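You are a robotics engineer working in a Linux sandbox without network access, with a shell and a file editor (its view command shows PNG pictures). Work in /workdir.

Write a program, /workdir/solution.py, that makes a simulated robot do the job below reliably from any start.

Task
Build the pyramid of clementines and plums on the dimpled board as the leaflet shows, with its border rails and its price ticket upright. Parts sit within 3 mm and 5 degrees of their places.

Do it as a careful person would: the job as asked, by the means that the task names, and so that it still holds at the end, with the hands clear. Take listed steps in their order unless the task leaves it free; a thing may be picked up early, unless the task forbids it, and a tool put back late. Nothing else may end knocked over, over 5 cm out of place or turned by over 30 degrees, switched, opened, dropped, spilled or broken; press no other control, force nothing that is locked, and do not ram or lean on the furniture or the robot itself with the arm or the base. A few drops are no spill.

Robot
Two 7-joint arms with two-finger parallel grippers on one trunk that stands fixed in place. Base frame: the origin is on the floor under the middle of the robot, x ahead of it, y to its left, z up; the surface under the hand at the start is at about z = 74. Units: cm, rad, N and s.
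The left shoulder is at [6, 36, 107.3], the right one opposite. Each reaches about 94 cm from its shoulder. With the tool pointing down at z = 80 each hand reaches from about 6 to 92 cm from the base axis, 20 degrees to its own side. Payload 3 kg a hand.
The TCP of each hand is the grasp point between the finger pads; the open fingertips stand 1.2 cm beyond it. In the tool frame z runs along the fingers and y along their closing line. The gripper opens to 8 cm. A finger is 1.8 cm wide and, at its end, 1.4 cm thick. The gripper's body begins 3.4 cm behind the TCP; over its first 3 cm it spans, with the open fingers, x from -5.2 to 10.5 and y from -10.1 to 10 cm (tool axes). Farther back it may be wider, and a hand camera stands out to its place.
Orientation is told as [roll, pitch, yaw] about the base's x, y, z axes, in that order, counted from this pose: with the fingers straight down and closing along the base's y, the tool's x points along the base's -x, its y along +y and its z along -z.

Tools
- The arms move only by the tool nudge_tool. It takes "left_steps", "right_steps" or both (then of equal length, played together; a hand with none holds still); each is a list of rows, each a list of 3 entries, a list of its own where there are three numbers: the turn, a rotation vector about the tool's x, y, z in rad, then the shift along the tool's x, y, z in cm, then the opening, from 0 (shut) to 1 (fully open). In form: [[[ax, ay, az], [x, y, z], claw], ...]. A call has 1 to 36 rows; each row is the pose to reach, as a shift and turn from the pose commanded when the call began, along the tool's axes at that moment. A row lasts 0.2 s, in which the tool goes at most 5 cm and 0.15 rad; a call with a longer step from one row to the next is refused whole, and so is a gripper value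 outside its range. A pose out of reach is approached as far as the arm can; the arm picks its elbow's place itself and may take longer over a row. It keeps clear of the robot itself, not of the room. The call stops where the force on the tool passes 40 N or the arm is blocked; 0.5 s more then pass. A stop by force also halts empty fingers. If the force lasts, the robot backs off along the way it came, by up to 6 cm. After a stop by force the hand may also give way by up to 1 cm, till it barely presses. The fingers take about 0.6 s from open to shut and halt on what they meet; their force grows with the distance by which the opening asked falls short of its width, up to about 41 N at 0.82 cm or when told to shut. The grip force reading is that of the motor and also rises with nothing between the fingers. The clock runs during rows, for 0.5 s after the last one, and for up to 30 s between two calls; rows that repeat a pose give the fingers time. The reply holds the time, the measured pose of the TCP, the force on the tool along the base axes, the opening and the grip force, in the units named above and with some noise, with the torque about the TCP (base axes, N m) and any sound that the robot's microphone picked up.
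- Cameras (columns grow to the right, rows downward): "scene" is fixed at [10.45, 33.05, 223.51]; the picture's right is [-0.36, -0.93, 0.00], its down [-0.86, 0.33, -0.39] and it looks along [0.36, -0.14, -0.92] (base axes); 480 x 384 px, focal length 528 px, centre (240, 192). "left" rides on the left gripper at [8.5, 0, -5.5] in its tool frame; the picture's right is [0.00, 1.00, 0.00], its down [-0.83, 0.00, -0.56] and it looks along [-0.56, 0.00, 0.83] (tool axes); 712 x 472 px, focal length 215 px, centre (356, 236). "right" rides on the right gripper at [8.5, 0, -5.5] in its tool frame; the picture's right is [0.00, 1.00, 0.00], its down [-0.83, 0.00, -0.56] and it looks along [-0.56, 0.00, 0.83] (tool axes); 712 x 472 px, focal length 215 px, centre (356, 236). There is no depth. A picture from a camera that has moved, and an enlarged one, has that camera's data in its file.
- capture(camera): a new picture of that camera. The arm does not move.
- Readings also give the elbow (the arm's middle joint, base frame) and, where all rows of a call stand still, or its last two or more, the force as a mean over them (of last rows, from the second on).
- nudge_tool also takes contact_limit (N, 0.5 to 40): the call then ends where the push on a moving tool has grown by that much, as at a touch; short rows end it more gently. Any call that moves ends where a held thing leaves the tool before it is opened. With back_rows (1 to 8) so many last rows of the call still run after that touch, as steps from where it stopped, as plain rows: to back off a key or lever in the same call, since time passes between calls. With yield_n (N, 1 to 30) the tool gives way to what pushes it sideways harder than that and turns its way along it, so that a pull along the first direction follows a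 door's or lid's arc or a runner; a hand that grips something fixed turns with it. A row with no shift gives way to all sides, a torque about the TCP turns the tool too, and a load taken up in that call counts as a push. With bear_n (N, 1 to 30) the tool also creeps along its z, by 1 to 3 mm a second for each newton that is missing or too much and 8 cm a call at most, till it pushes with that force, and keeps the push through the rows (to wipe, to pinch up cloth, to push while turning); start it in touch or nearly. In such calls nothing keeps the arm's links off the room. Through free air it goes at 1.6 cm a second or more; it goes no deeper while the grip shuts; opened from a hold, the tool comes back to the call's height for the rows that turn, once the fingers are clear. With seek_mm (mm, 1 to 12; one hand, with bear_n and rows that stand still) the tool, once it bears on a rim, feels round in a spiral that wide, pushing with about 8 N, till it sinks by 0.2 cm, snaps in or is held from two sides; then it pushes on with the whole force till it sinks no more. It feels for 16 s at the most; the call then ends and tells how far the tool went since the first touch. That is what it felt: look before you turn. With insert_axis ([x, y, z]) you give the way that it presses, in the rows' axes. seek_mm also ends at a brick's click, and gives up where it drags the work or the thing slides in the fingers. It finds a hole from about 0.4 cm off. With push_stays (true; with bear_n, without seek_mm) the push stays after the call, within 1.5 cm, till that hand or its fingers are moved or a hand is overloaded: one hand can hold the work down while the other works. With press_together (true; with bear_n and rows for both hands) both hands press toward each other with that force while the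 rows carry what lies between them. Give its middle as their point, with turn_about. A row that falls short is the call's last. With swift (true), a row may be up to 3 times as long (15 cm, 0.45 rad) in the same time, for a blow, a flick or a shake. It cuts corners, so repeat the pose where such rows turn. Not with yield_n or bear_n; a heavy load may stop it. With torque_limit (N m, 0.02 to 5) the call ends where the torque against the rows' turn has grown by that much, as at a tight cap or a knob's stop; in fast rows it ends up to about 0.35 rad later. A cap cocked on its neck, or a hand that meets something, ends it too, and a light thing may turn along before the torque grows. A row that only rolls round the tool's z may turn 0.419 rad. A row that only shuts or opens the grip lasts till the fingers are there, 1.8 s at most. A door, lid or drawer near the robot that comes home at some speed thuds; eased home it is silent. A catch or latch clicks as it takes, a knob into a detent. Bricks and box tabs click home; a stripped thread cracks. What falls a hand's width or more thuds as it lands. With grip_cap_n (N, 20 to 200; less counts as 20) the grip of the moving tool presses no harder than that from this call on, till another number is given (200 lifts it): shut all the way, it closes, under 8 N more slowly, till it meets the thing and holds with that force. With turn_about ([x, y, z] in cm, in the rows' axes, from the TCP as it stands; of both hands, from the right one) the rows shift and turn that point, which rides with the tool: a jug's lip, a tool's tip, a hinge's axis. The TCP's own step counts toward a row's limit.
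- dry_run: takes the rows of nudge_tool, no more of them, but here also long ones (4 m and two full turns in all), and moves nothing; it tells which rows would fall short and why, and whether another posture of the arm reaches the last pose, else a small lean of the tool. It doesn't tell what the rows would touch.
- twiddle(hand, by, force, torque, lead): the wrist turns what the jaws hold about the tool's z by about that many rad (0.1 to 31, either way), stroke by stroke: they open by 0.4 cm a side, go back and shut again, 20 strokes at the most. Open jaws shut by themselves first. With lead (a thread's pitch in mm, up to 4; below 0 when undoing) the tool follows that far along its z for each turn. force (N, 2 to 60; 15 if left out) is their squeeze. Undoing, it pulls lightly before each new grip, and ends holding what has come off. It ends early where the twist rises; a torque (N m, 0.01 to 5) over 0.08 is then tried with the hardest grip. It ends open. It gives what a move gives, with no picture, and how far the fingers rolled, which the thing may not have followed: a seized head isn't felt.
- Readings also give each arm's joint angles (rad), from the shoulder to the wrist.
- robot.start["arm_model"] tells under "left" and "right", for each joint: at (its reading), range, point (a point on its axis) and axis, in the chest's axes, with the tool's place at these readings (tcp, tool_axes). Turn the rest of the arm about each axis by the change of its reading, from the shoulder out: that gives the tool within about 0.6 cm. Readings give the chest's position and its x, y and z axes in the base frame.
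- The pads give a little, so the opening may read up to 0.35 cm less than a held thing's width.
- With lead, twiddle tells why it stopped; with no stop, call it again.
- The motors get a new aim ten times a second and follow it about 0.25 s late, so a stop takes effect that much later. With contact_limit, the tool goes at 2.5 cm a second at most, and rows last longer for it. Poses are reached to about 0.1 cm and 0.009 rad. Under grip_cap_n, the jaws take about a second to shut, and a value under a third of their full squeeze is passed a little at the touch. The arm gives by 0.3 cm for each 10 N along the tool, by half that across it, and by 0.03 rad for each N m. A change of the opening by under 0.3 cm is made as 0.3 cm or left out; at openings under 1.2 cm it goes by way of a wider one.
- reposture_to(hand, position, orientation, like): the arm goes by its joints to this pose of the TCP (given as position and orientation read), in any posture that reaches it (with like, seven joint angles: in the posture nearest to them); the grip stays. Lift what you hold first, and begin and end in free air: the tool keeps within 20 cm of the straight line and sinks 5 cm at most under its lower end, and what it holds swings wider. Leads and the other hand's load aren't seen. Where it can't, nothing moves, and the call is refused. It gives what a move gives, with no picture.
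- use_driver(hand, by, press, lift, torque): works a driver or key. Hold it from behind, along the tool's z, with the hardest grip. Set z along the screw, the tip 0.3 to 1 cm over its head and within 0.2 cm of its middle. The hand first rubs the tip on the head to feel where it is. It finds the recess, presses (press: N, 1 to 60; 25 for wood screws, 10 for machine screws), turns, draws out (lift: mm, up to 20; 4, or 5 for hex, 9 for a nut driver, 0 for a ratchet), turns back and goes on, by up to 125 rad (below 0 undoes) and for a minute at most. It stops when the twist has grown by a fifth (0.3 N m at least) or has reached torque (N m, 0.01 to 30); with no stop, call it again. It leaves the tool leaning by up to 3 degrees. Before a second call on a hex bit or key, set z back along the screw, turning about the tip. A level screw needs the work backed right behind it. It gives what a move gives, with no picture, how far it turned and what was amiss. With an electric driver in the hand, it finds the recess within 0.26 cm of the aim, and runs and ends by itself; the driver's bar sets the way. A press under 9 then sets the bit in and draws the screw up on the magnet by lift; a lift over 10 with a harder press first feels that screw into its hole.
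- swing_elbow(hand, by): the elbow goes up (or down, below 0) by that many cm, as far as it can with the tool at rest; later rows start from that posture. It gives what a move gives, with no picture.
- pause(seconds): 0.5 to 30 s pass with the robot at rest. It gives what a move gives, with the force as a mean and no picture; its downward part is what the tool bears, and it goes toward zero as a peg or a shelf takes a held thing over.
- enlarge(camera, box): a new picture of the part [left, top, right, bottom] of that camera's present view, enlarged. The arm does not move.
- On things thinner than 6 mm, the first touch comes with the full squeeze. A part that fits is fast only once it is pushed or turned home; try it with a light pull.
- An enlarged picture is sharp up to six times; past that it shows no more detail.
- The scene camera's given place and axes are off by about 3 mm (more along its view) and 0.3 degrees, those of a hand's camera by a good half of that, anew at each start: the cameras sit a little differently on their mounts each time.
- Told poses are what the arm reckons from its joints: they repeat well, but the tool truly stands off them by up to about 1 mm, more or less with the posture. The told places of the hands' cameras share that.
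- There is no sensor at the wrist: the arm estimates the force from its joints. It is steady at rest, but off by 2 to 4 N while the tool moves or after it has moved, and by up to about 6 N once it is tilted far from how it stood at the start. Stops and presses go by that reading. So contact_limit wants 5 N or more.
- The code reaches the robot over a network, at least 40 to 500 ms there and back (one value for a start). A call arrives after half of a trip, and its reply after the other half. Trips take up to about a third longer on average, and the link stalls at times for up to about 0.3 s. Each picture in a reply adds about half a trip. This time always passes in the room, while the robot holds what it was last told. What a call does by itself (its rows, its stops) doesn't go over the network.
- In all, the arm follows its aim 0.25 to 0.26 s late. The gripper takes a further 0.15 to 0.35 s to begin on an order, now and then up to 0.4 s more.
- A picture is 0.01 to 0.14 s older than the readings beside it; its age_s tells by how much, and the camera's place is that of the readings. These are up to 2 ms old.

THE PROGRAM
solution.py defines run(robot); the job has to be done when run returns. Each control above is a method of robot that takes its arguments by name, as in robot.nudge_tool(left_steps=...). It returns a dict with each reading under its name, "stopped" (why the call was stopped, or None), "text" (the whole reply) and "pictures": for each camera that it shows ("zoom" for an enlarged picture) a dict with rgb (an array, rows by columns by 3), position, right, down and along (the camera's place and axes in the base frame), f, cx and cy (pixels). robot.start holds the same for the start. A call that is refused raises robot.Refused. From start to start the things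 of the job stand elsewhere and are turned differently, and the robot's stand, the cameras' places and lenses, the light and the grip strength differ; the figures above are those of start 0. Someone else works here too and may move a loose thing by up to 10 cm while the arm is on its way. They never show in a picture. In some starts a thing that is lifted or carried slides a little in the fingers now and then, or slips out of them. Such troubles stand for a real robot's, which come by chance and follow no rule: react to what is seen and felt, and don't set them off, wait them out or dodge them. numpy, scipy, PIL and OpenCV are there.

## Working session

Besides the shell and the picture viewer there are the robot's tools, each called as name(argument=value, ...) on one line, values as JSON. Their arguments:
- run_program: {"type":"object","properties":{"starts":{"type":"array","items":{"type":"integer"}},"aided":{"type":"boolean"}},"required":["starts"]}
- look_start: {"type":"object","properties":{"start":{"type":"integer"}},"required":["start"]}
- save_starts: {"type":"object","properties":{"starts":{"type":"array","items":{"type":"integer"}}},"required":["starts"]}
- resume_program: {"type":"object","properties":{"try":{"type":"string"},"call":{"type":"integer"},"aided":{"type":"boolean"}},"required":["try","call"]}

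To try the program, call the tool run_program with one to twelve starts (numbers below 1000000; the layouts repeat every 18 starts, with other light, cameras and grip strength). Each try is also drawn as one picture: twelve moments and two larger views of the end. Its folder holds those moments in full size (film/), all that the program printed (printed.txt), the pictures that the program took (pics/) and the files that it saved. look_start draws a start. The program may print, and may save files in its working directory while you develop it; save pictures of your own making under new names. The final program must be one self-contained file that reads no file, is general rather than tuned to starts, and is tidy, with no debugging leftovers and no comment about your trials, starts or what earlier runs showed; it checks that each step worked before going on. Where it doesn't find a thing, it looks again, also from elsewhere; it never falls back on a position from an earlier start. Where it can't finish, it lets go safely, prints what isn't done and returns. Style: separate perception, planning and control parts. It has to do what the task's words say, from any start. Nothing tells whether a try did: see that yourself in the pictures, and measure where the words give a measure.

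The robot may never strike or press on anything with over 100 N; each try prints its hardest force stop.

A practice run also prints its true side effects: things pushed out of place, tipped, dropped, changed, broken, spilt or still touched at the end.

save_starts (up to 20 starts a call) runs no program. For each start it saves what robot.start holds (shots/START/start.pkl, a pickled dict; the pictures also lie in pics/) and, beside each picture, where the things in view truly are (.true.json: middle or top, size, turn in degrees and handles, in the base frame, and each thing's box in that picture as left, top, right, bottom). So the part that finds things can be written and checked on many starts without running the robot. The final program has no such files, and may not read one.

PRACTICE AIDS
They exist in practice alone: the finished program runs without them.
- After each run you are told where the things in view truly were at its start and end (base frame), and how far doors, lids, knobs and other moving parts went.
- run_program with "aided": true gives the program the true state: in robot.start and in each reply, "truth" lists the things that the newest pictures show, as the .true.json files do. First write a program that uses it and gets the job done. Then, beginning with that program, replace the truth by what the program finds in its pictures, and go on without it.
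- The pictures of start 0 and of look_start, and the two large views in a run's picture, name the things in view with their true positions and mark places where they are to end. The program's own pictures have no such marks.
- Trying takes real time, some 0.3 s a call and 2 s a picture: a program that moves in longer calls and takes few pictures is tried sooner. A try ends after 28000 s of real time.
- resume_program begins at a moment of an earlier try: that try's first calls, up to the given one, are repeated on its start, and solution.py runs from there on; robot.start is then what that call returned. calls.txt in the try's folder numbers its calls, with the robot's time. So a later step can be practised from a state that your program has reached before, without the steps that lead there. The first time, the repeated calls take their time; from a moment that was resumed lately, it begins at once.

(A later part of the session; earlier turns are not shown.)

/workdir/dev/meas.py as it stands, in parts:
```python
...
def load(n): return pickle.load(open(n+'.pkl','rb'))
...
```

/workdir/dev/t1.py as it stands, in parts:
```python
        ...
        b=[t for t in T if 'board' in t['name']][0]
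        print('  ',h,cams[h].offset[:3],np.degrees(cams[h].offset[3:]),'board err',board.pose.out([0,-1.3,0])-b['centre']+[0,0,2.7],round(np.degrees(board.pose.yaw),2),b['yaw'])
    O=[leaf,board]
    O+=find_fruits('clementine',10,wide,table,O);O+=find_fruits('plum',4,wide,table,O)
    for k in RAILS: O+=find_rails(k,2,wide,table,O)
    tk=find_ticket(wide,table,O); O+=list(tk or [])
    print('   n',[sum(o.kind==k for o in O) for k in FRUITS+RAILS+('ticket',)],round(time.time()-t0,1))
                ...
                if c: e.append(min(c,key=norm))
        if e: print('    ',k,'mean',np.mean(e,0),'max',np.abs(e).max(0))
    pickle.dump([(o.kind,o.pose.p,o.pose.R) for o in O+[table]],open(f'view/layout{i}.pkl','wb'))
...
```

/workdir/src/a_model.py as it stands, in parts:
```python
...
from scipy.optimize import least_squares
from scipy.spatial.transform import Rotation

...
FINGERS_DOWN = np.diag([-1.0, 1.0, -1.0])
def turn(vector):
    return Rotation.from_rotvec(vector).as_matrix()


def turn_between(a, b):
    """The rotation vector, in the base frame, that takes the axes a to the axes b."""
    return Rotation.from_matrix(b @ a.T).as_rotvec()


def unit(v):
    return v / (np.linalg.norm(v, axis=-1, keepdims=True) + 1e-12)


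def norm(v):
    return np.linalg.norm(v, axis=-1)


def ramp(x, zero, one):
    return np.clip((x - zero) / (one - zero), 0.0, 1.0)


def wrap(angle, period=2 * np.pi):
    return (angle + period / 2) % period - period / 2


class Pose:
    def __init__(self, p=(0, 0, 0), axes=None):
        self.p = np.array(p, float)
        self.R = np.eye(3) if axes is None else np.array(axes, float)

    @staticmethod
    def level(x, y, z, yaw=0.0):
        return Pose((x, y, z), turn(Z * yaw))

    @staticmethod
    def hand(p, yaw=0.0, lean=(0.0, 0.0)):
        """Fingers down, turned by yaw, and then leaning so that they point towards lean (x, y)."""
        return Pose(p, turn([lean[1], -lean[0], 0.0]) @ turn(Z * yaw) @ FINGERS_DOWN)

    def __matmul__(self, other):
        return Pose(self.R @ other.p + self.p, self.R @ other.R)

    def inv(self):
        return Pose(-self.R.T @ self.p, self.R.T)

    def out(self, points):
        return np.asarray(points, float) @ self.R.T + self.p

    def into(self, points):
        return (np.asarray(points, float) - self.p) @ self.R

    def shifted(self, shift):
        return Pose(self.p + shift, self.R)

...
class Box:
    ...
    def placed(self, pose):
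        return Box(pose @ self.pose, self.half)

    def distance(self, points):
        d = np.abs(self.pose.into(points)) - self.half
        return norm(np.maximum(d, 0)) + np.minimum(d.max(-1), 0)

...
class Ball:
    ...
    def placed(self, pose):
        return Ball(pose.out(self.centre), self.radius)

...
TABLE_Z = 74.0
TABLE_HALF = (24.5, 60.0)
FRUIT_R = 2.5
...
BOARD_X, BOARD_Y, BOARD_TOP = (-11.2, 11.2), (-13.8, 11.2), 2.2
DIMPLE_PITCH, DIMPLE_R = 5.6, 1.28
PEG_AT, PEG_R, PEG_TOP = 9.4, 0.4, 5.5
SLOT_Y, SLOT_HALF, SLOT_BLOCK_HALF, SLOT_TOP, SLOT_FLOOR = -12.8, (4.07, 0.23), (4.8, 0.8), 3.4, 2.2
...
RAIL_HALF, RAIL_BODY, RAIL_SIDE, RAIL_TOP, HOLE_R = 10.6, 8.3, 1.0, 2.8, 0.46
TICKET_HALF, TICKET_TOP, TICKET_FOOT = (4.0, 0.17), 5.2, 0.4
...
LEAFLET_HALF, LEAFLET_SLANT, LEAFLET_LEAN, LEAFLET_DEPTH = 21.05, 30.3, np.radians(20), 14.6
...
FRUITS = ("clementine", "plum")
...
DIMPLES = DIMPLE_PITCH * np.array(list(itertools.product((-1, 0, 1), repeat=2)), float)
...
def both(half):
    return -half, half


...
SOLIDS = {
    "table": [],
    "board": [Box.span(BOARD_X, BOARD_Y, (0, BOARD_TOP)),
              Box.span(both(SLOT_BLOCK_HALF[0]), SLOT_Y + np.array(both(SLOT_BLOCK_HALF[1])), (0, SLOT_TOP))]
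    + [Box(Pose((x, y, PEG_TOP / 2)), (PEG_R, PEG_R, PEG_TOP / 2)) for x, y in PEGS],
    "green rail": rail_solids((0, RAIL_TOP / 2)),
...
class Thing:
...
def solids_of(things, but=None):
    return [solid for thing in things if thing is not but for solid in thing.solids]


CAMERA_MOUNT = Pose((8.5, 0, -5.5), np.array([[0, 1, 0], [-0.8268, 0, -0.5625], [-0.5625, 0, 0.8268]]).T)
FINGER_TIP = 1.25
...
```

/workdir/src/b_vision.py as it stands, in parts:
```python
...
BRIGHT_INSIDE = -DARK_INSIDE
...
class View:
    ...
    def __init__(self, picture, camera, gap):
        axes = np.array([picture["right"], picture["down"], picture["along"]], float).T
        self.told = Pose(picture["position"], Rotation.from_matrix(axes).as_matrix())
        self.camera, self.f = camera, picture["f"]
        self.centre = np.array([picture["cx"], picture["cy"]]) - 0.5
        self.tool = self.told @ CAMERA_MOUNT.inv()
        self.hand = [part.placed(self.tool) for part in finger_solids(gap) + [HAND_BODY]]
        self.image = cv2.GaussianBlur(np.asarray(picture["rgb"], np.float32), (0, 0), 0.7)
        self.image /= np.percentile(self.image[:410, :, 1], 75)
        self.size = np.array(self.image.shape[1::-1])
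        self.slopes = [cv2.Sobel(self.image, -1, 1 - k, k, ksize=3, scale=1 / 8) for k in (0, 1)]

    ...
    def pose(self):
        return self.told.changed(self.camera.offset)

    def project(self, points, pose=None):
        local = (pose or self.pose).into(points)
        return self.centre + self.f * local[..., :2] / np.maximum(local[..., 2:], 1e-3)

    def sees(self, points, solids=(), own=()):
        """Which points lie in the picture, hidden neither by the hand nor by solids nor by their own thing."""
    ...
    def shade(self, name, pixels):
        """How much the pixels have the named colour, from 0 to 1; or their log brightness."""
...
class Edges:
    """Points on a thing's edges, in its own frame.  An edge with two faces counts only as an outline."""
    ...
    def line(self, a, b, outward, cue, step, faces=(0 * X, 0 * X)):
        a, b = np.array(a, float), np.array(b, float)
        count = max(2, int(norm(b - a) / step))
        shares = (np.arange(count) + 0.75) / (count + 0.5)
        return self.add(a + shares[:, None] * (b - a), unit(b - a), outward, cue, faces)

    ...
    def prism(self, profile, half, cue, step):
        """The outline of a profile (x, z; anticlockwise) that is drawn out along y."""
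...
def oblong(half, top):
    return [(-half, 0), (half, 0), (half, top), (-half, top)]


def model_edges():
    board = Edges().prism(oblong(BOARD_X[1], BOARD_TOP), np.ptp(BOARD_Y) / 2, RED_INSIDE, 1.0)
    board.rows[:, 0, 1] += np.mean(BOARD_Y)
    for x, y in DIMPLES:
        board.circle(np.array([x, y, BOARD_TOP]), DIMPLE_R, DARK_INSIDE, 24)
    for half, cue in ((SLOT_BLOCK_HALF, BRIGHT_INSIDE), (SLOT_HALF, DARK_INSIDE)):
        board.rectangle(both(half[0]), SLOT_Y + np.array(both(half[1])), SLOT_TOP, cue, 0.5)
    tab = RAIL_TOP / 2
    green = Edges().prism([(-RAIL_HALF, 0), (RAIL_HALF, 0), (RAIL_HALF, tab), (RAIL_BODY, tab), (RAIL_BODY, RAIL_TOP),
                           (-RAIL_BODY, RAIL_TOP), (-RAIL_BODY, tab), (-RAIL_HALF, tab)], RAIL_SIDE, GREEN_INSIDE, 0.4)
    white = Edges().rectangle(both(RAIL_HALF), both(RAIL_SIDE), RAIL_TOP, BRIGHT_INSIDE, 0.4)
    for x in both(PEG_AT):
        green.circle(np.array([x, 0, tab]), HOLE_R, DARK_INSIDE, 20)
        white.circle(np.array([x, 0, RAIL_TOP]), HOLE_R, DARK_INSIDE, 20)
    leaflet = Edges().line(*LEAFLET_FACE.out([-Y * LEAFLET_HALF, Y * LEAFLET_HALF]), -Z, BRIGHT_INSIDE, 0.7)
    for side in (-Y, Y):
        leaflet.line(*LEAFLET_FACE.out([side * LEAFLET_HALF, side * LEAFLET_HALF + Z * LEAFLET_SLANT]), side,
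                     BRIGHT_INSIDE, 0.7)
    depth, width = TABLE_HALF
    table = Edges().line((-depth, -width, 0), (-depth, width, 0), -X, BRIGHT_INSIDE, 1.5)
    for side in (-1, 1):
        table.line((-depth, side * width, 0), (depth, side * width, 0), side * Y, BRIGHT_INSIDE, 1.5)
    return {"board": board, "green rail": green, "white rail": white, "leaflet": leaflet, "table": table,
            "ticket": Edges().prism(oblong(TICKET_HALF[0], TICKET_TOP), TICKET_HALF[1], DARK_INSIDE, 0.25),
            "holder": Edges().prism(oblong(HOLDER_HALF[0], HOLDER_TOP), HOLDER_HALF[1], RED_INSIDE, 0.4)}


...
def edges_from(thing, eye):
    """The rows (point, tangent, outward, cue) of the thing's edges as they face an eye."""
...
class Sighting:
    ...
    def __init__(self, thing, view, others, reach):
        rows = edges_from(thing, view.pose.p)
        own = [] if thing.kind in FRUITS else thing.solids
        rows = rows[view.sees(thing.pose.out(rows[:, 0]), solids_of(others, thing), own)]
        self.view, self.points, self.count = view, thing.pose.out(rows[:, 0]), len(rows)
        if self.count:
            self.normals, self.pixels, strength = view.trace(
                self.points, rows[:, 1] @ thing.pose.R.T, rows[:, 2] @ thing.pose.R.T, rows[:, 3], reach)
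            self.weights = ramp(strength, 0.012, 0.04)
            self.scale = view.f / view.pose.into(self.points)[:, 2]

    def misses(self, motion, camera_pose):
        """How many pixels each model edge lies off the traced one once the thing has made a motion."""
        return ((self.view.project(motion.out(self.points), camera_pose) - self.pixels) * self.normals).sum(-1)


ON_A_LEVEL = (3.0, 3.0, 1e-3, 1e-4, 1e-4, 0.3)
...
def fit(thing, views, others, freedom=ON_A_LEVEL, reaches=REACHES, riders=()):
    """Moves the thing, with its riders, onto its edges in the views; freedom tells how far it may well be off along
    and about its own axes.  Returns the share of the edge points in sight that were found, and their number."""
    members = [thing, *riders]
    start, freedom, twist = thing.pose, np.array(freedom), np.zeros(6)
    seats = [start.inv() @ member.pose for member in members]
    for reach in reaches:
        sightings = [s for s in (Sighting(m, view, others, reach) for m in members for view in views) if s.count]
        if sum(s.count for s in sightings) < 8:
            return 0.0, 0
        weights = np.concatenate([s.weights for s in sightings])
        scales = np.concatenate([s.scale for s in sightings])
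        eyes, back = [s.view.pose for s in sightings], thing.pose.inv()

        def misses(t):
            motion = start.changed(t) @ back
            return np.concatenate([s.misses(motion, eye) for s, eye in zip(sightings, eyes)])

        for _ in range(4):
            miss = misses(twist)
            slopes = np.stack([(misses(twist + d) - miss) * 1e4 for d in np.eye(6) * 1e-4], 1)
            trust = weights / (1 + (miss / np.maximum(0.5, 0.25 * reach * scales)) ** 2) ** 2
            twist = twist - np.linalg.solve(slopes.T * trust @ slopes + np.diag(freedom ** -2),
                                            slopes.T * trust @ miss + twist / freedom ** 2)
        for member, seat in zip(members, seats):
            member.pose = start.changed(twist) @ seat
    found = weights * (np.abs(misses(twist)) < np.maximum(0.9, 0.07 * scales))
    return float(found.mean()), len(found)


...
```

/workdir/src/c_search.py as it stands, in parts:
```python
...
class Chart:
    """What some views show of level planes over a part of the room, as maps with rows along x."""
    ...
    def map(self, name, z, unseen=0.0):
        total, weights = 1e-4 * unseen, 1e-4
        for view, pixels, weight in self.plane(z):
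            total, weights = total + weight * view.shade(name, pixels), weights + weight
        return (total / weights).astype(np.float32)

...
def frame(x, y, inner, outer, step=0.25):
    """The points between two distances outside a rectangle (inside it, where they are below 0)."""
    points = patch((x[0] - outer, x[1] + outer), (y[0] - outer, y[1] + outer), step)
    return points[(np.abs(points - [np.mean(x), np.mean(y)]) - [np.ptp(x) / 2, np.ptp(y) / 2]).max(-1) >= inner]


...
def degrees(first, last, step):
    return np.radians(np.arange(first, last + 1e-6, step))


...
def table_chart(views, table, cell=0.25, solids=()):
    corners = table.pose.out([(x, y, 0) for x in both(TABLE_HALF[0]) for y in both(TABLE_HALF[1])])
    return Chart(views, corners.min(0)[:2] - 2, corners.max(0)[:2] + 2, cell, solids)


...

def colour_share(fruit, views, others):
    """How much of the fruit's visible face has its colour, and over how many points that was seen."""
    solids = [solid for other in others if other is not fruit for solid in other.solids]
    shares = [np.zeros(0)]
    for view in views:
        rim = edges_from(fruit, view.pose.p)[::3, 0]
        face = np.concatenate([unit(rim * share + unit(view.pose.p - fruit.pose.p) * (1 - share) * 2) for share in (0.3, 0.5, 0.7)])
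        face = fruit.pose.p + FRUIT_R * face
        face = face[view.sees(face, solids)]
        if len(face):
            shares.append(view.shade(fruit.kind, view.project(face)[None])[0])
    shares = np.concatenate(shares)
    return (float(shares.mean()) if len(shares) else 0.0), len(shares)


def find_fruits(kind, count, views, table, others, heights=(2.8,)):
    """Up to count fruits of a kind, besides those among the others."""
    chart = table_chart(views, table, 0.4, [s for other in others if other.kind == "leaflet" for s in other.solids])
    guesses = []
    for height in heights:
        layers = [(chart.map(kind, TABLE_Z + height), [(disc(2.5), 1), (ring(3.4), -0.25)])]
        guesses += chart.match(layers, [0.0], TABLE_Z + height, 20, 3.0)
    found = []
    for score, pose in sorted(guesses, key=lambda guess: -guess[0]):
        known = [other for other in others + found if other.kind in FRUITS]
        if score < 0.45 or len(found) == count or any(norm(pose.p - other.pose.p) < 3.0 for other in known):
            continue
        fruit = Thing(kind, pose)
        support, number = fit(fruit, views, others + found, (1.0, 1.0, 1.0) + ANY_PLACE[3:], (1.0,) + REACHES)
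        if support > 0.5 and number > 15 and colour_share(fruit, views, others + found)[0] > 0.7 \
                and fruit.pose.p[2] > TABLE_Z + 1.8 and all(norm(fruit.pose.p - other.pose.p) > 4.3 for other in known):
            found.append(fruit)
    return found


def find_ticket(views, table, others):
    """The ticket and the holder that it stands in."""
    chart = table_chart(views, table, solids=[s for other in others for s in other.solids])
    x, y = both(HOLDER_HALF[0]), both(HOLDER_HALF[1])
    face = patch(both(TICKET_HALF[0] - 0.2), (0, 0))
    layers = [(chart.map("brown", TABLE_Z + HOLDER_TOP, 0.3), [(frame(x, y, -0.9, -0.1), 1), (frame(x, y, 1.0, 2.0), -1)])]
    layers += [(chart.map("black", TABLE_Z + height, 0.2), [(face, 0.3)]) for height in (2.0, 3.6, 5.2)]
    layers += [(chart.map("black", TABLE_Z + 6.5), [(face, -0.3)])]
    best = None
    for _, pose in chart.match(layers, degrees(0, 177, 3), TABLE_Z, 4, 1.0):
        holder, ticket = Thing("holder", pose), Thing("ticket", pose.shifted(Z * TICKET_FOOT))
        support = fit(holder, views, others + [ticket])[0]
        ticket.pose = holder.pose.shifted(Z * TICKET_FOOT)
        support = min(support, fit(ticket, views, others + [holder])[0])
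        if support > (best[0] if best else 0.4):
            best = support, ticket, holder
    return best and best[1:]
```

```bash
cd /workdir && python3 - <<'EOF'
s=open('src/b_vision.py').read()
a=s.index('    depth, width = TABLE_HALF\n    table = Edges()'); b=s.index('    return {"board": board')
s=s[:a]+'''    table = Edges().prism(oblong(TABLE_HALF[0], TABLE_THICK), TABLE_HALF[1], BRIGHT_INSIDE, 1.5)
    table.rows = table.rows[table.rows[:, 0, 0] < TABLE_HALF[0]]
    table.rows[:, 0, 2] -= TABLE_THICK
'''+s[b:]
s=s.replace("self.weights = ramp(strength, 0.012, 0.04)","self.weights = ramp(strength, 0.01, 0.03)")
s=s.replace('''    found = weights * (np.abs(misses(twist)) < np.maximum(0.9, 0.07 * scales))
    return float(found.mean()), len(found)''','''    found = weights * (np.abs(misses(twist)) < np.maximum(1.0 if len(views) == 1 else 1.4, 0.07 * scales))
    return float(np.average(found, weights=scales ** 2)), len(found)''')
s=s.replace("trust = weights / (1 +","trust = weights * np.minimum(scales / 6, 1) ** 2 / (1 +")
open('src/b_vision.py','w').write(s)
s=open('src/a_model.py').read()
s=s.replace("TABLE_HALF = (24.5, 60.0)","TABLE_HALF, TABLE_THICK = (24.5, 60.0), 2.2")
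open('src/a_model.py','w').write(s)
s=open('src/c_search.py').read()
a=s.index('def colour_share'); b=s.index('def find_fruits')
s=s[:a]+'''def colour_share(fruit, views, others):
    """How much of the fruit's visible face has its colour; near views count most."""
    total, weight = 0.0, 1e-12
    for view in views:
        rim, to_eye = edges_from(fruit, view.pose.p)[::3, 0], view.pose.p - fruit.pose.p
        face = np.concatenate([unit(rim * share + unit(to_eye) * (1 - share) * 2) for share in (0.3, 0.5, 0.7)])
        face = fruit.pose.p + FRUIT_R * face
        face = face[view.sees(face, solids_of(others, fruit))]
        if len(face):
            total += view.shade(fruit.kind, view.project(face)[None]).sum() / norm(to_eye) ** 4
            weight += len(face) / norm(to_eye) ** 4
    return total / weight


'''+s[b:]
s=s.replace("colour_share(fruit, views, others + found)[0] > 0.7","colour_share(fruit, views, others + found) > 0.6")
s=s.replace('''    layers += [(chart.map("black", TABLE_Z + height, 0.2), [(face, 0.3)]) for height in (2.0, 3.6, 5.2)]
    layers += [(chart.map("black", TABLE_Z + 6.5), [(face, -0.3)])]''','''    beyond = np.array([(end, 0) for end in both(TICKET_HALF[0] + 2.0)])
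    layers += [(chart.map("black", TABLE_Z + height, 0.2), [(face, 0.3), (beyond, -0.3)]) for height in (2.0, 3.6, 5.2)]
    layers += [(chart.map("black", TABLE_Z + 6.5), [(face, -0.3)])]''')
s=s.replace('''    return Chart(views, corners.min(0)[:2] - 2, corners.max(0)[:2] + 2, cell, solids)''','''    return Chart(views, corners.min(0)[:2] - 1, corners.max(0)[:2] + 1, cell, solids)''')
open('src/c_search.py','w').write(s)
s=open('dev/t1.py').read()
s=s.replace("    O=[leaf,board]\n","""    O=[leaf,board]
    fit(table,list(V.values()),O,reaches=(1,.5,.3)); leaf.pose=Pose(leaf.pose.p,table.pose.R); fit(leaf,list(V.values()),O,ON_A_LEVEL[:5]+(1e-4,),(1,.6,.3))
    print('   refit wall',table.pose.p+[24.5,0,0],round(np.degrees(table.pose.yaw),2),leaf.pose.p)
""").replace("        print('  ',h,","        if 0: print('  ',h,")
s=s.replace("        if e: print('    ',k,'mean',np.mean(e,0),'max',np.abs(e).max(0))","        if e: print('    ',k,np.abs(e).max(0),end='')\n    print()")
open('dev/t1.py','w').write(s)
EOF
python3 dev/t1.py 0 1 2 3 4 5 6 7 8
```

```text
0 table [69.22  5.9  74.  ] -0.18 leaf (array([79.16,  5.95, 74.  ]), np.float64(-0.18)) 1.1
   refit wall [94.33  5.83 74.  ] 0.1 [79.21  6.11 74.  ]
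   n [10, 4, 2, 2, 1] 8.1
     clementine [0.31 0.13 0.09]     plum [0.2  0.15 0.06]     green rail [0.08 0.04 0.  ]     white rail [0.08 0.09 0.  ]
1 table [69.71 17.27 74.  ] -0.14 leaf (array([78.1 , 20.82, 74.  ]), np.float64(-0.14)) 1.1
   refit wall [94.34 16.11 74.  ] -0.05 [78.34 20.96 74.  ]
   n [10, 4, 2, 2, 1] 7.9
     clementine [0.43 0.21 0.21]     plum [0.1  0.21 0.07]     green rail [0.13 0.09 0.  ]     white rail [0.17 0.04 0.  ]
2 table [59.79 11.09 74.  ] 0.04 leaf (array([69.31, 10.97, 74.  ]), np.float64(0.04)) 1.1
   refit wall [84.29 10.98 74.  ] -0.02 [69.21 11.09 74.  ]
   n [10, 4, 2, 2, 1] 7.5
     clementine [0.16 0.25 0.33]     plum [0.29 0.15 0.41]     green rail [0.16 0.13 0.  ]     white rail [0.11 0.15 0.  ]
3 table [69.68  6.08 74.  ] 0.03 leaf (array([79.12,  5.83, 74.  ]), np.float64(0.03)) 1.1
   refit wall [94.29  5.89 74.  ] 0.03 [79.22  5.9  74.  ]
   n [10, 4, 2, 2, 1] 7.8
     clementine [0.2  0.12 0.2 ]     plum [0.14 0.17 0.03]     green rail [0.11 0.1  0.  ]     white rail [0.02 0.06 0.  ]
4 table [69.45  6.22 74.  ] -0.01 leaf (array([78.76,  6.19, 74.  ]), np.float64(-0.01)) 1.2
   refit wall [94.26  6.25 74.  ] 0.13 [79.19  6.23 74.  ]
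   n [10, 4, 2, 2, 1] 7.8
     clementine [0.29 0.23 0.36]     plum [0.17 0.26 0.24]     green rail [0.1  0.19 0.  ]     white rail [0.08 0.16 0.  ]
5 table [74.64 -3.13 74.  ] -0.2 leaf (array([84.05, -3.85, 74.  ]), np.float64(-0.2)) 1.2
   refit wall [99.46 -3.76 74.  ] -0.01 [84.36 -4.13 74.  ]
   n [10, 4, 2, 2, 1] 8.2
     clementine [0.23 0.18 0.15]     plum [0.06 0.09 0.02]     green rail [0.14 0.12 0.  ]     white rail [0.06 0.11 0.  ]
6 table [59.61 11.13 74.  ] -0.15 leaf (array([69.34, 11.22, 74.  ]), np.float64(-0.15)) 1.2
   refit wall [84.21 11.12 74.  ] -0.01 [69.5  11.34 74.  ]
   n [10, 4, 2, 2, 1] 8.1
     clementine [0.38 0.25 0.41]     plum [0.19 0.18 0.26]     green rail [0.23 0.06 0.  ]     white rail [0.25 0.04 0.  ]
7 table [54.68  0.68 74.  ] -0.25 leaf (array([64.13,  0.77, 74.  ]), np.float64(-0.25)) 1.2
   refit wall [79.31  1.04 74.  ] -0.02 [64.15  0.98 74.  ]
   n [10, 4, 2, 2, 1] 7.9
     clementine [0.14 0.25 0.23]     plum [0.21 0.06 0.01]     green rail [0.16 0.05 0.  ]     white rail [0.17 0.07 0.  ]
8 table [64.21 -3.62 74.  ] 0.14 leaf (array([74.14, -0.78, 74.  ]), np.float64(0.14)) 1.2
   refit wall [89.26 -4.01 74.  ] -0.05 [74.72 -0.9  74.  ]
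   n [10, 4, 2, 2, 1] 7.8
     clementine [0.18 0.21 0.18]     plum [0.13 0.1  0.01]     green rail [0.15 0.07 0.  ]     white rail [0.17 0.04 0.  ]
```

```bash
cd /workdir && python3 - <<'EOF'
s=open('src/a_model.py').read()
a=s.index('    @staticmethod\n    def hand('); b=s.index('    def __matmul__')
s=s[:a]+s[b:]
a=s.index('def turn_between'); b=s.index('def unit')
s=s[:a]+'''def rotation_vector(axes):
    return Rotation.from_matrix(axes).as_rotvec()


'''+s[b:]
s=s.replace('''    def distance(self, points):
        d = np.abs''','''    def wire(self, step):
        """Points along the twelve edges."""
        edges = []
        for axis, a, b in itertools.product(range(3), (-1, 1), (-1, 1)):
            along = np.linspace(-1, 1, int(2 * self.half[axis] / step) + 2)
            edges.append(np.roll(np.stack(np.broadcast_arrays(along, a, b), 1), axis, 1))
        return self.pose.out(np.unique(np.concatenate(edges), axis=0) * self.half)

    def distance(self, points):
        d = np.abs''')
a=s.index('CAMERA_MOUNT =')
s=s[:a]+'''class Place:
    """Where a part belongs, in the board's frame."""

    def __init__(self, kind, pose):
        self.kind, self.pose = kind, pose


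def leaflet_steps():
    """The places of each step of the leaflet, in its order."""
    first = BOARD_TOP + np.sqrt(FRUIT_R ** 2 - DIMPLE_R ** 2)
    rise = np.sqrt((2 * FRUIT_R) ** 2 - DIMPLE_PITCH ** 2 / 2)
    pockets = itertools.product(both(DIMPLE_PITCH / 2), repeat=2)
    return [[Place("green rail", Pose((0, y, BOARD_TOP))) for y in both(PEG_AT)],
            [Place("white rail", Pose.level(x, 0, BOARD_TOP, np.pi / 2)) for x in both(PEG_AT)],
            [Place("clementine", Pose((x, y, first))) for x, y in DIMPLES],
            [Place("plum", Pose((x, y, first + rise))) for x, y in pockets],
            [Place("clementine", Pose((0, 0, first + 2 * rise)))],
            [Place("ticket", Pose((0, SLOT_Y, SLOT_FLOOR)))]]


STEPS = leaflet_steps()
PLACES = [place for step in STEPS for place in step]
WIDTH = {"green rail": 2 * RAIL_SIDE, "white rail": 2 * RAIL_SIDE, "ticket": 2 * TICKET_HALF[1],
         "clementine": 2 * FRUIT_R, "plum": 2 * FRUIT_R}

# The hand, in the tool frame, and the arm.
CAMERA_MOUNT = Pose((8.5, 0, -5.5), np.array([[0, 1, 0], [-0.8268, 0, -0.5625], [-0.5625, 0, 0.8268]]).T)
FULL_GAP, FINGER_TIP = 8.0, 1.25
HAND_BODY = Box.span(both(2.1), both(9.4), (-4.3, -3.3))
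HAND = [HAND_BODY, Box.span(both(2.2), both(10.1), (-14.6, -4.2)), Box.span((-5.3, 0), both(1.8), (-8.2, -4.3)),
        Box.span((7.2, 11.1), both(2.3), (-9.0, -4.6)), Box.span((-3.3, 10.0), both(2.3), (-11.5, -6.5))]
SHOULDER = np.array([6.0, 36.0, 107.3])
WRIST_BACK, WRIST_ASIDE, STRETCH, WRIST_TURN = 20.7, 8.8, (23.0, 71.0), np.radians((-197, 107))


def finger_solids(gap):
    """The fingers in the tool frame: the pad, and the shank that leads outwards from it."""
    parts = []
    for side in (-1, 1):
        inner = gap / 2
        parts.append(Box.span(both(0.9), (side * inner, side * (inner + 1.4)), (-0.6, FINGER_TIP)))
        parts.append(Box.span(both(1.05), (side * (inner + 0.8), side * (inner + 2.7)), (-3.4, -0.6)))
    return parts
'''
open('src/a_model.py','w').write(s)
s=open('src/b_vision.py').read()
s=s.replace("finger_solids(gap) + [HAND_BODY]]","finger_solids(gap) + HAND[:2]]")
open('src/b_vision.py','w').write(s)
s=open('src/a_model.py').read()
s=s.replace('''HAND_BODY = Box.span(both(2.1), both(9.4), (-4.3, -3.3))
HAND = [HAND_BODY, Box.span(both(2.2), both(10.1), (-14.6, -4.2)), Box.span((-5.3, 0), both(1.8), (-8.2, -4.3)),
        Box.span((7.2, 11.1), both(2.3), (-9.0, -4.6)), Box.span((-3.3, 10.0), both(2.3), (-11.5, -6.5))]''','''HAND_BODY = [Box.span(both(2.1), both(9.4), (-4.3, -3.3)), Box.span(both(2.2), both(10.1), (-14.6, -4.2))]
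HAND_FITTINGS = [Box.span((-5.3, 0), both(1.8), (-8.2, -4.3)), Box.span((7.2, 11.1), both(2.3), (-9.0, -4.6)),
                 Box.span((-3.3, 10.0), both(2.3), (-11.5, -6.5))]''')
open('src/a_model.py','w').write(s)
s=open('src/b_vision.py').read()
s=s.replace("finger_solids(gap) + HAND[:2]]","finger_solids(gap) + HAND_BODY]")
open('src/b_vision.py','w').write(s)
s=open('src/a_model.py').read()
s=s.replace("from scipy.spatial.transform","from scipy.sparse.csgraph import dijkstra\nfrom scipy.spatial.transform")
open('src/a_model.py','w').write(s)
EOF
cat > src/e_plan.py <<'EOF'


# ======================================================================================================
# Planning: stances of the hand, the room around the arm, and routes
# ======================================================================================================
# A stance is (x, y, z, yaw, lean x, lean y): fingers down, turned by yaw, then pointing towards the lean.
# A side is 1 for the left arm and -1 for the right one.

def stance_axes(stances):
    stances = np.asarray(stances, float)
    return turn(stances[..., 5:6] * X - stances[..., 4:5] * Y) @ turn(stances[..., 3:4] * Z) @ FINGERS_DOWN


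def stance_pose(stance):
    return Pose(stance[:3], stance_axes(stance))


def bearing(side, points):
    return np.arctan2(points[..., 1] - side * SHOULDER[1], points[..., 0] - SHOULDER[0])


def stance_of(side, pose):
    """The stance of a tool pose, with the yaw as the wrist gets there."""
    lean = unit(pose.R[:2, 2]) * np.arccos(np.clip(-pose.R[2, 2], -1, 1))
    yaw = Pose(pose.p, turn([-lean[1], lean[0], 0]) @ pose.R @ FINGERS_DOWN).yaw
    middle = bearing(side, pose.p) + side * WRIST_TURN.mean()
    return np.array([*pose.p, middle + wrap(yaw - middle), *lean])


def moved(stances, shift):
    return stances + np.concatenate(np.broadcast_arrays(shift, np.zeros(3)), -1)


def drawn_back(stances, distance):
    return moved(stances, -distance * stance_axes(stances)[..., 2])


def between(a, b, step, turn_step):
    """Stances from just after a up to b."""
    count = int(max(norm(b[:3] - a[:3]) / step, norm(b[3:] - a[3:]) / turn_step)) + 1
    return a + np.outer(np.arange(1, count + 1) / count, b - a)


def arm_balls(side, stances):
    """The wrist's middle, and the centres and radii of balls that cover the wrist and the forearm."""
    tcp, along = stances[:, :3], stance_axes(stances)[:, :, 2]
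    ahead = unit((tcp - WRIST_BACK * along - SHOULDER * [1, side, 1]) * [1, 1, 0])
    forearm = unit(ahead - 0.5 * Z)
    across = unit(forearm - along * (forearm * along).sum(-1, keepdims=True))
    wrist, inwards = tcp - WRIST_BACK * along - WRIST_ASIDE * across, side * np.cross(along, across)
    balls = [(tcp - back * along, 4.6) for back in (14, 17, 20, 23, 26)]
    balls += [(wrist + 4.4 * across, 5.0), (wrist, 5.6), (wrist + 4 * inwards, 5.6), (wrist + 8 * inwards, 5.4),
              (wrist + 7 * inwards - 7 * forearm, 5.0), (wrist - 16 * forearm, 7.0)]
    return wrist, np.stack([centre for centre, _ in balls], 1), np.array([radius for _, radius in balls])


def strain(side, stances):
    """0 where the arm is at ease, rising to 1 at the end of its reach, and infinite beyond."""
    stretch = norm(arm_balls(side, stances)[0] - SHOULDER * [1, side, 1])
    twist = side * (stances[:, 3] - bearing(side, stances))
    spare = np.min([(stretch - STRETCH[0]) / 3, (STRETCH[1] - stretch) / 2,
                    (twist - WRIST_TURN[0]) / 0.3, (WRIST_TURN[1] - twist) / 0.3], axis=0)
    return np.where(spare < 0, np.inf, ramp(spare, 1, 0))


class Space:
    """What the arm has to keep clear of, each solid with the berth that it should be given."""

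    FAR = 4.0

    def __init__(self, table, things):
        depth, width = TABLE_HALF
        room = [(Box.span(both(99), both(99), (-9, 0)), 1.4), (Box.span((depth, 99), both(99), (0, 99)), 1.6)]
        for side in (-1, 1):
            room += [(Box.span((-depth - 15, depth), (side * (width + 2), side * 99), (0, 12)), 1.6),
                     (Box.span((depth - 16, depth), (side * (width + 1), side * 99), (0, 30)), 1.6)]
        self.obstacles = [(solid.placed(table.pose), berth) for solid, berth in room]
        for thing in things:
            berth = 1.6 if thing.kind == "leaflet" else 0.5 if thing.place or thing.kind == "board" else 0.9
            self.obstacles += [(solid, berth) for solid in thing.solids]
        self.table, self.things = table, things

    def gaps(self, side, stances, gap, load=(), obstacles=None):
        """The distance, for each stance and each obstacle, of the arm and of the solids in its hand."""
        boxes = finger_solids(gap) + HAND_BODY + HAND_FITTINGS + [part for part in load if isinstance(part, Box)]
        parts = boxes + [part for part in load if isinstance(part, Ball)]
        wire = np.concatenate([box.wire(0.6) for box in boxes])
        tcp, axes = stances[:, :3], stance_axes(stances)
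        _, centres, radii = arm_balls(side, stances)
        middle = tcp - 5 * axes[:, :, 2]
        span = norm(wire + 5 * Z).max() + self.FAR
        gaps = []
        for solid, _ in obstacles or self.obstacles:
            least = np.minimum((solid.distance(centres) - radii).min(1), self.FAR)
            near = solid.distance(middle) < span
            if near.any():
                probes, radius = (solid.wire(999), 0) if isinstance(solid, Box) else (solid.centre[None], solid.radius)
                probes = (probes - tcp[near, None]) @ axes[near]
                found = [part.distance(probes).min(1) - radius for part in parts]
                if isinstance(solid, Box):
                    turned = axes[near].transpose(0, 2, 1)
                    found.append(solid.distance(tcp[near, None] + wire @ turned).min(1))
                    found += [solid.distance(tcp[near] + ball.centre @ turned) - ball.radius for ball in parts[len(boxes):]]
                least[near] = np.minimum(least[near], np.min(found, axis=0))
            gaps.append(least)
        return np.stack(gaps, 1)

    def crowding(self, side, stances, gap, load=()):
        """0 with a full berth all round, growing as the berth shrinks, and infinite where a touch is likely."""
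        share = (self.gaps(side, stances, gap, load) / [berth for _, berth in self.obstacles]).min(1)
        return np.where(share < 0.2, np.inf, 5 * ramp(share, 1, 0) ** 2)

    def route(self, side, start, goal, gap, load=()):
        """Stances that lead to the goal over the things on the table, or None."""
        goods = Box.span(both(99), both(99), (0, 5.7)).placed(self.table.pose)
        obstacles = self.obstacles + [(goods, 0.3)]
        berths = 1.0 + np.array([berth for _, berth in obstacles])
        ends = np.array([start, goal])
        end_gaps = self.gaps(side, ends, gap, load, obstacles)
        nodes = np.concatenate([ends, self.detours(start), self.detours(goal)])
        nodes = nodes[np.isfinite(strain(side, nodes)) | (np.arange(len(nodes)) < 2)]
        costs = norm((nodes[:, None] - nodes) * [1, 1, 1.3, 8, 15, 15]) + 0.5
        checked = set()
        while True:
            total, before = dijkstra(costs, indices=1, return_predecessors=True)
            if not np.isfinite(total[0]):
                return None
            chain = [0]
            while chain[-1] != 1:
                chain.append(before[chain[-1]])
            legs = [leg for leg in zip(chain, chain[1:]) if leg not in checked]
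            if not legs:
                return nodes[chain[1:]]
            for a, b in legs:
                stances = between(nodes[a], nodes[b], 1.2, 0.1)
                gaps = self.gaps(side, stances, gap, load, obstacles)
                slack = 0.12 * norm(stances[:, None, :3] - ends[:, :3])[..., None] - 0.1
                needed = np.minimum(berths, (end_gaps + slack).min(1))
                blocked = (gaps < np.minimum(needed, 0.3 * berths))[:, :-1].any() or np.isinf(strain(side, stances[3:])).any()
                costs[a, b] = costs[b, a] = np.inf if blocked else costs[a, b] + 40 * max(0, (needed - gaps).max())
                checked |= {(a, b), (b, a)}

    def detours(self, stance):
        """Stances above, beside and short of a stance, which lead round the leaflet and over the pyramid."""
        shifts = [0 * X]
        for leaflet in (thing for thing in self.things if thing.kind == "leaflet"):
            x, y, _ = leaflet.pose.into(stance[:3])
            if x > -14:
                aside = (0, 4 * np.sign(y), 9 * np.sign(y)) if abs(y) > LEAFLET_HALF - 5 else (0,)
                shifts = [leaflet.pose.R @ (back, out, 0) for back in (0, -14 - x) for out in aside]
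        return np.array([moved(stance, shift + Z * rise) for shift in shifts for rise in (0, 3.5, 7, 12)][1:])


# ======================================================================================================
# Planning: how to take a part and how to put it down
# ======================================================================================================

HALF_TURN = Pose.level(0, 0, 0, np.pi)
FRUIT_DEPTH = 0.5
APPROACH, LIFT, RETREAT = 6.0, 3.5, 5.0
SPARE_GAP = 0.8


class Move:
    """A stance at which the fingers open to gap or shut from it; hold is the part's pose in the tool frame."""

    def __init__(self, side, stance, gap, hold, cost):
        self.side, self.stance, self.gap, self.hold, self.cost = side, stance, gap, hold, cost


def cheapest(costs, extra):
    """The index and total of the best option; extra(indices) adds what is dear to work out and never below 0."""
    best, total = None, np.inf
    order = np.argsort(costs)
    for first in range(0, len(order), 24):
        batch = order[first:first + 24]
        batch = batch[costs[batch] < total]
        if not len(batch):
            break
        totals = costs[batch] + extra(batch)
        if totals.min() < total:
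            best, total = batch[np.argmin(totals)], totals.min()
    return best, total


def summed(parts):
    """Adds up the costs that functions of some indices give, asking no further about the hopeless ones."""
    def extra(batch):
        total = np.zeros(len(batch))
        for part in parts:
            alive = np.isfinite(total)
            if alive.any():
                total[alive] += part(batch[alive])
        return total
    return extra


def turning_cost(stances, now):
    change = norm(stances[:, 3:] - now[3:])
    return 0.12 * change + 0.15 * (change > 0.06)


def round_stances(side, centre, inside, first_yaw):
    """Stances of every yaw and many leans that bring the point inside, of the tool frame, to the centre."""
    leans = [(0, 0)] + [lean * np.array([np.cos(way), np.sin(way)]) for lean in np.radians((8, 16, 24, 32))
                        for way in first_yaw + degrees(0, 340, 22.5)]
    stances = np.array([[*centre, yaw, *lean] for yaw in wrap(first_yaw, np.pi / 12) + degrees(-270, 270, 15) for lean in leans])
    stances = moved(stances, -stance_axes(stances) @ inside)
    return stances[np.isfinite(strain(side, stances))]


def best_take(space, side, stances, costs, gap):
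    stations = [stances, drawn_back(stances, APPROACH), moved(stances, Z * LIFT), drawn_back(stances, APPROACH / 2)]
    costs = costs + np.max([strain(side, station) for station in stations], axis=0)
    return cheapest(costs, summed([lambda k, s=s, w=w: w * space.crowding(side, s[k], gap)
                                   for s, w in zip(stations, (1, 0.5, 0.3, 0.3))]))


def best_put(space, side, stances, costs, gap):
    stations = [stances, moved(stances, Z * APPROACH), moved(stances, Z * 2), drawn_back(stances, RETREAT)]
    costs = costs + np.max([strain(side, station) for station in stations], axis=0)
    return cheapest(costs, summed([lambda k, s=s, w=w: w * space.crowding(side, s[k], gap)
                                   for s, w in zip(stations, (1, 0.3, 0.3, 0.3))]))


def plank_holds(kind):
    """Ways to hold a rail or the ticket, with their costs: shifted along it, and pitched about the closing line."""
    if kind == "ticket":
        height, shifts, pitches = TICKET_TOP - 0.1, (0, -1.5, 1.5, -2.7, 2.7), (0, -15, 15, -28, 28)
    else:
        height, shifts, pitches = RAIL_TOP - 0.35, (-1.8, -3.5, 0, 2.5, -5.5), (0, -12, 12, -24, 24)
    return [(Pose((-shift, 0, height), turn(Y * np.radians(pitch)) @ FINGERS_DOWN).inv(), 0.2 * k + abs(pitch) / 30)
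            for k, shift in enumerate(shifts) for pitch in pitches]


def plank_stances(side, pose, hold):
    return np.array([stance_of(side, end @ hold.inv()) for end in (pose, pose @ HALF_TURN)])


def plan_put(space, side, kind, hold, target, now):
    """How to put down a part that is held so; a fruit may be let go a little above its place."""
    gap = WIDTH[kind] + SPARE_GAP
    if kind in FRUITS:
        stances = round_stances(side, target.p, hold.p, target.yaw)
        drops = np.repeat(np.arange(0.1, 2.3, 0.3), len(stances))
        stances = moved(np.tile(stances, (len(drops) // max(len(stances), 1), 1)), np.outer(drops, Z))
        costs = drops + 1.5 * norm(stances[:, 4:])
    else:
        gap, stances, costs = max(gap, 1.4), plank_stances(side, target, hold), 0
    best, cost = best_put(space, side, stances, costs + turning_cost(stances, now), gap) if len(stances) else (None, 0)
    return None if best is None else Move(side, stances[best], gap, hold, cost)


def plan_take(space, side, thing, target, now):
    """How to take a thing so that it can then be put at the target; the space is that without the thing."""
    moves, width = [], WIDTH[thing.kind]
    if thing.kind in FRUITS:
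        stances = round_stances(side, thing.pose.p, Z * FRUIT_DEPTH, 0.0)
        costs = 2 * norm(stances[:, 4:]) + turning_cost(stances, now)
        for spare, price in ((2.0, 0), (0.9, 0.8)):
            if len(stances) and not any(move.cost < price for move in moves):
                best, cost = best_take(space, side, stances, costs + price, width + spare)
                if best is not None:
                    hold = stance_pose(stances[best]).inv() @ thing.pose
                    moves.append(Move(side, stances[best], width + spare, hold, cost))
    else:
        for hold, price in sorted(plank_holds(thing.kind), key=lambda option: option[1]):
            put = not any(move.cost < price for move in moves) and plan_put(space, side, thing.kind, hold, target, now)
            stances = plank_stances(side, thing.pose, hold)
            for spare, extra in ((2.0, 0), (1.2, 0.2), (0.7, 0.6)) if put else ():
                best, cost = best_take(space, side, stances, turning_cost(stances, now), width + spare)
                if best is not None:
                    moves.append(Move(side, stances[best], width + spare, hold, price + extra + cost + put.cost))
    return min(moves, key=lambda move: move.cost, default=None)
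EOF
cat > dev/p1.py <<'EOF'
import sys,time; sys.path.insert(0,'dev')
from load import *
np.set_printoptions(precision=1)
def layout(i):
    L=[Thing(k,Pose(p,R)) for k,p,R in pickle.load(open(f'view/layout{i}.pkl','rb'))]
    return L[-1],L[:-1]
def fmt(m): return 'NONE' if m is None else '%s yaw %d lean %s gap %.1f cost %.2f'%(m.stance[:3],np.degrees(m.stance[3]),np.degrees(m.stance[4:]).round(),m.gap,m.cost)
if __name__=='__main__':
  for arg in sys.argv[1:]:
    i,_,drag=arg.partition(':'); table,O=layout(int(i)); board=O[1]; board.pose=board.pose.shifted(-X*float(drag or 0))
    print('== start',i,'board',board.pose.p,round(np.degrees(board.pose.yaw)),'foot',O[0].pose.p)
    now={1:np.array([38,30,105,0,0,0.]),-1:np.array([38,-30,105,0,0,0.])}
    for step in STEPS:
        for place in sorted(step,key=lambda p:(abs(norm(p.pose.p[:2])-5.7),board.pose.out(p.pose.p)[0])):
            t0=time.time()
            th=min([o for o in O if o.kind==place.kind and not o.place],key=lambda o:norm(o.pose.p-board.pose.p))
            side=1 if th.pose.p[1]>board.pose.p[1]+10 else -1
            sp=Space(table,[o for o in O if o is not th]); tgt=board.pose@place.pose
            tk=plan_take(sp,side,th,tgt,now[side]); t1=time.time()
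            pt=tk and plan_put(sp,side,th.kind,tk.hold,tgt,tk.stance); t2=time.time()
            r1=r2=None
            if pt:
                r1=Space(table,O).route(side,now[side],drawn_back(tk.stance,APPROACH),tk.gap)
                r2=sp.route(side,moved(tk.stance,Z*LIFT),moved(pt.stance,Z*APPROACH),WIDTH[th.kind],[s.placed(tk.hold) for s in SOLIDS[th.kind]])
                now[side]=drawn_back(pt.stance,RETREAT)
            print(th.kind[:5],fmt(tk),'|',place.pose.p[:2],fmt(pt)[16:],'drop %.1f'%((stance_pose(pt.stance)@pt.hold).p[2]-tgt.p[2]) if pt else '',[None if r is None else len(r) for r in (r1,r2)],'t %.1f %.1f %.1f'%(t1-t0,t2-t1,time.time()-t2))
            th.pose=tgt; th.place=place
EOF
python3 dev/p1.py 0:1.5 5:3.8
```

```text
== start 0 board [61.9  8.  74. ] -93 foot [79.2  6.1 74. ]
green NONE | [ 0.  -9.4]   [None, None] t 0.4 0.0 0.0
green [ 52.  -28.1  76.4] yaw 96 lean [0. 0.] gap 4.0 cost 2.34 | [0.  9.4]  yaw 87 lean [-0. -0.] gap 2.8 cost 1.12 drop -0.0 [1, 1] t 1.1 0.0 0.1
white [ 62.1 -17.9  76.5] yaw 91 lean [0. 0.] gap 3.2 cost 3.69 | [9.4 0. ]  yaw 177 lean [-0. -0.] gap 2.8 cost 0.33 drop -0.0 [1, 2] t 2.2 0.0 0.1
white [ 66.4 -18.2  76.5] yaw 90 lean [0. 0.] gap 4.0 cost 1.17 | [-9.4  0. ]  yaw 177 lean [-0. -0.] gap 2.8 cost 0.33 drop -0.0 [1, 2] t 1.6 0.0 0.3
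cleme [63.6 25.7 77.7] yaw -45 lean [0. 0.] gap 7.0 cost 0.24 | [ 0.  -5.6]  yaw -17 lean [0. 0.] gap 5.8 cost 0.31 drop 0.1 [1, 2] t 0.1 0.1 0.1
cleme [48.4 27.6 77. ] yaw -14 lean [0. 0.] gap 7.0 cost 0.01 | [5.6 0. ]  yaw -77 lean [0. 0.] gap 5.8 cost 0.38 drop 0.1 [1, 2] t 0.1 0.1 0.2
cleme [63.6 32.5 77.6] yaw -75 lean [0. 0.] gap 7.0 cost 0.01 | [-5.6  0. ]  yaw -77 lean [0. 0.] gap 5.8 cost 0.11 drop 0.1 [1, 1] t 0.1 0.2 0.1
cleme [56.9 39.4 77.7] yaw -75 lean [0. 0.] gap 7.0 cost 0.03 | [0.  5.6]  yaw -17 lean [0. 0.] gap 5.8 cost 0.37 drop 0.1 [1, 2] t 0.0 0.1 0.2
cleme [48.2 40.  76.8] yaw 29 lean [0. 0.] gap 7.0 cost 0.25 | [ 5.6 -5.6]  yaw -47 lean [-12. -11.] gap 5.8 cost 1.84 drop 1.0 [1, 2] t 0.0 7.2 0.2
cleme NONE | [-5.6 -5.6]   [None, None] t 0.5 0.0 0.0
cleme [63.7 46.1 77.6] yaw -45 lean [0. 0.] gap 7.0 cost 0.18 | [5.6 5.6]  yaw 42 lean [ 11. -12.] gap 5.8 cost 1.86 drop 1.0 [2, 2] t 0.0 7.4 0.3
cleme [56.9 46.2 77.6] yaw 45 lean [0. 0.] gap 7.0 cost 0.18 | [-5.6  5.6]  yaw -47 lean [12. 11.] gap 5.8 cost 1.87 drop 1.0 [2, 1] t 0.0 7.8 0.2
cleme [48.9 48.  76.8] yaw -45 lean [0. 0.] gap 7.0 cost 0.18 | [0. 0.]  yaw -47 lean [0. 0.] gap 5.8 cost 0.79 drop 0.7 [2, 2] t 0.0 1.2 0.2
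plum [ 73.7 -22.   77.7] yaw 105 lean [0. 0.] gap 7.0 cost 0.30 | [ 2.8 -2.8]  yaw 87 lean [0. 0.] gap 5.8 cost 0.29 drop 0.1 [2, 2] t 0.0 0.1 0.4
plum [ 85.8 -21.4  76.8] yaw 59 lean [23. 23.] gap 7.0 cost 3.46 | [-2.8 -2.8]  yaw 87 lean [0. 0.] gap 5.8 cost 0.34 drop 0.1 [2, 3] t 0.6 0.1 1.8
plum [ 74.3 -28.7  77.4] yaw 90 lean [0. 0.] gap 7.0 cost 0.01 | [2.8 2.8]  yaw 177 lean [0. 0.] gap 5.8 cost 0.43 drop 0.1 [2, 1] t 0.1 0.1 0.1
plum [ 84.7 -41.4  76.9] yaw 29 lean [7. 3.] gap 7.0 cost 0.74 | [-2.8  2.8]  yaw 42 lean [0. 0.] gap 5.8 cost 0.88 drop 0.7 [3, 2] t 0.1 1.1 0.6
cleme [71.7 56.7 76.9] yaw -45 lean [0. 0.] gap 7.0 cost 0.01 | [0. 0.]  yaw -2 lean [0. 0.] gap 5.8 cost 0.34 drop 0.1 [2, 1] t 0.1 0.1 0.2
ticke [80.3 34.5 79.5] yaw 74 lean [0. 0.] gap 2.3 cost 0.87 | [  0.  -12.8]  yaw -92 lean [-0. -0.] gap 1.4 cost 0.72 drop 0.0 [2, 2] t 1.3 0.0 1.2
== start 5 board [67.  -8.2 74. ] -91 foot [84.4 -4.1 74. ]
green [ 67.2 -27.3  76.4] yaw 96 lean [  1. -12.] gap 2.7 cost 8.32 | [ 0.  -9.4]  yaw 88 lean [ -0. -12.] gap 2.8 cost 3.08 drop -0.0 [1, 1] t 0.5 0.0 0.1
green [ 54.5 -31.7  76.4] yaw 94 lean [-0. -0.] gap 4.0 cost 1.66 | [0.  9.4]  yaw 88 lean [0. 0.] gap 2.8 cost 1.37 drop -0.0 [1, 2] t 2.5 0.0 0.2
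white NONE | [9.4 0. ]   [None, None] t 1.7 0.0 0.0
white [ 72.3 -31.1  76.4] yaw 89 lean [ 0. -0.] gap 4.0 cost 0.44 | [-9.4  0. ]  yaw 178 lean [0. 0.] gap 2.8 cost 0.34 drop 0.0 [1, 2] t 0.8 0.0 0.2
cleme [54. 17. 77.] yaw 0 lean [0. 0.] gap 7.0 cost 0.00 | [ 0.  -5.6]  yaw -1 lean [0. 0.] gap 5.8 cost 0.10 drop 0.1 [1, 2] t 0.1 0.2 0.1
cleme [69.3 21.1 77.7] yaw -45 lean [0. 0.] gap 7.0 cost 0.24 | [5.6 0. ] .9] yaw -76 lean [-0. -8.] gap 5.8 cost 0.53 drop 0.1 [1, 2] t 0.0 0.2 0.2
cleme [62.6 21.4 77.6] yaw -75 lean [0. 0.] gap 7.0 cost 0.17 | [-5.6  0. ]  yaw -76 lean [0. 0.] gap 5.8 cost 0.10 drop 0.1 [1, 1] t 0.0 0.2 0.1
cleme [69.7 27.9 77.6] yaw -75 lean [0. 0.] gap 7.0 cost 0.00 | [0.  5.6]  yaw -16 lean [ 7. -3.] gap 5.8 cost 0.59 drop 0.1 [1, 2] t 0.1 0.1 0.2
cleme [76.8 34.3 77.5] yaw -14 lean [0. 0.] gap 7.0 cost 0.17 | [ 5.6 -5.6] .8] yaw -46 lean [-12. -11.] gap 5.8 cost 1.75 drop 1.0 [1, 2] t 0.1 5.1 0.2
cleme [54.5 33.7 76.9] yaw -45 lean [0. 0.] gap 7.0 cost 0.18 | [-5.6 -5.6]  yaw 43 lean [-11.  12.] gap 5.8 cost 1.86 drop 1.0 [1, 1] t 0.0 7.4 0.1
cleme NONE | [5.6 5.6]   [None, None] t 0.0 0.0 0.0
cleme [70.7 45.7 76.8] yaw 45 lean [0. 0.] gap 7.0 cost 0.18 | [-5.6  5.6]  yaw -46 lean [12. 11.] gap 5.8 cost 1.87 drop 1.0 [2, 2] t 0.1 4.6 0.5
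cleme [83.6 43.9 76.9] yaw -45 lean [ 6. -6.] gap 7.0 cost 0.47 | [0. 0.]  yaw -46 lean [0. 0.] gap 5.8 cost 0.95 drop 0.7 [1, 2] t 0.1 1.7 0.2
plum [ 79.  -25.4  77.6] yaw 59 lean [0. 0.] gap 7.0 cost 0.40 | [ 2.8 -2.8] . ] yaw 88 lean [0. 0.] gap 5.8 cost 0.31 drop 0.1 [2, 2] t 0.1 0.1 0.4
plum NONE | [-2.8 -2.8]   [None, None] t 0.2 0.0 0.0
plum [ 67.2 -54.8  76.8] yaw 45 lean [0. 0.] gap 7.0 cost 0.27 | [2.8 2.8] . ] yaw -1 lean [0. 0.] gap 5.8 cost 0.35 drop 0.1 [1, 1] t 0.0 0.1 0.1
plum [ 91.4 -49.8  76.8] yaw 0 lean [32.  0.] gap 7.0 cost 2.83 | [-2.8  2.8]  yaw 43 lean [0. 0.] gap 5.8 cost 0.96 drop 0.7 [1, 2] t 0.2 1.7 0.2
cleme [60.6 48.8 76.9] yaw 59 lean [0. 0.] gap 7.0 cost 0.37 | [0. 0.]  yaw -1 lean [0. 0.] gap 5.8 cost 0.38 drop 0.1 [2, 1] t 0.0 0.1 0.2
ticke [84.3 28.2 79.5] yaw -89 lean [0. 0.] gap 2.3 cost 1.50 | [  0.  -12.8]  yaw -91 lean [0. 0.] gap 1.4 cost 0.22 drop 0.0 [1, 2] t 2.4 0.1 0.3
```

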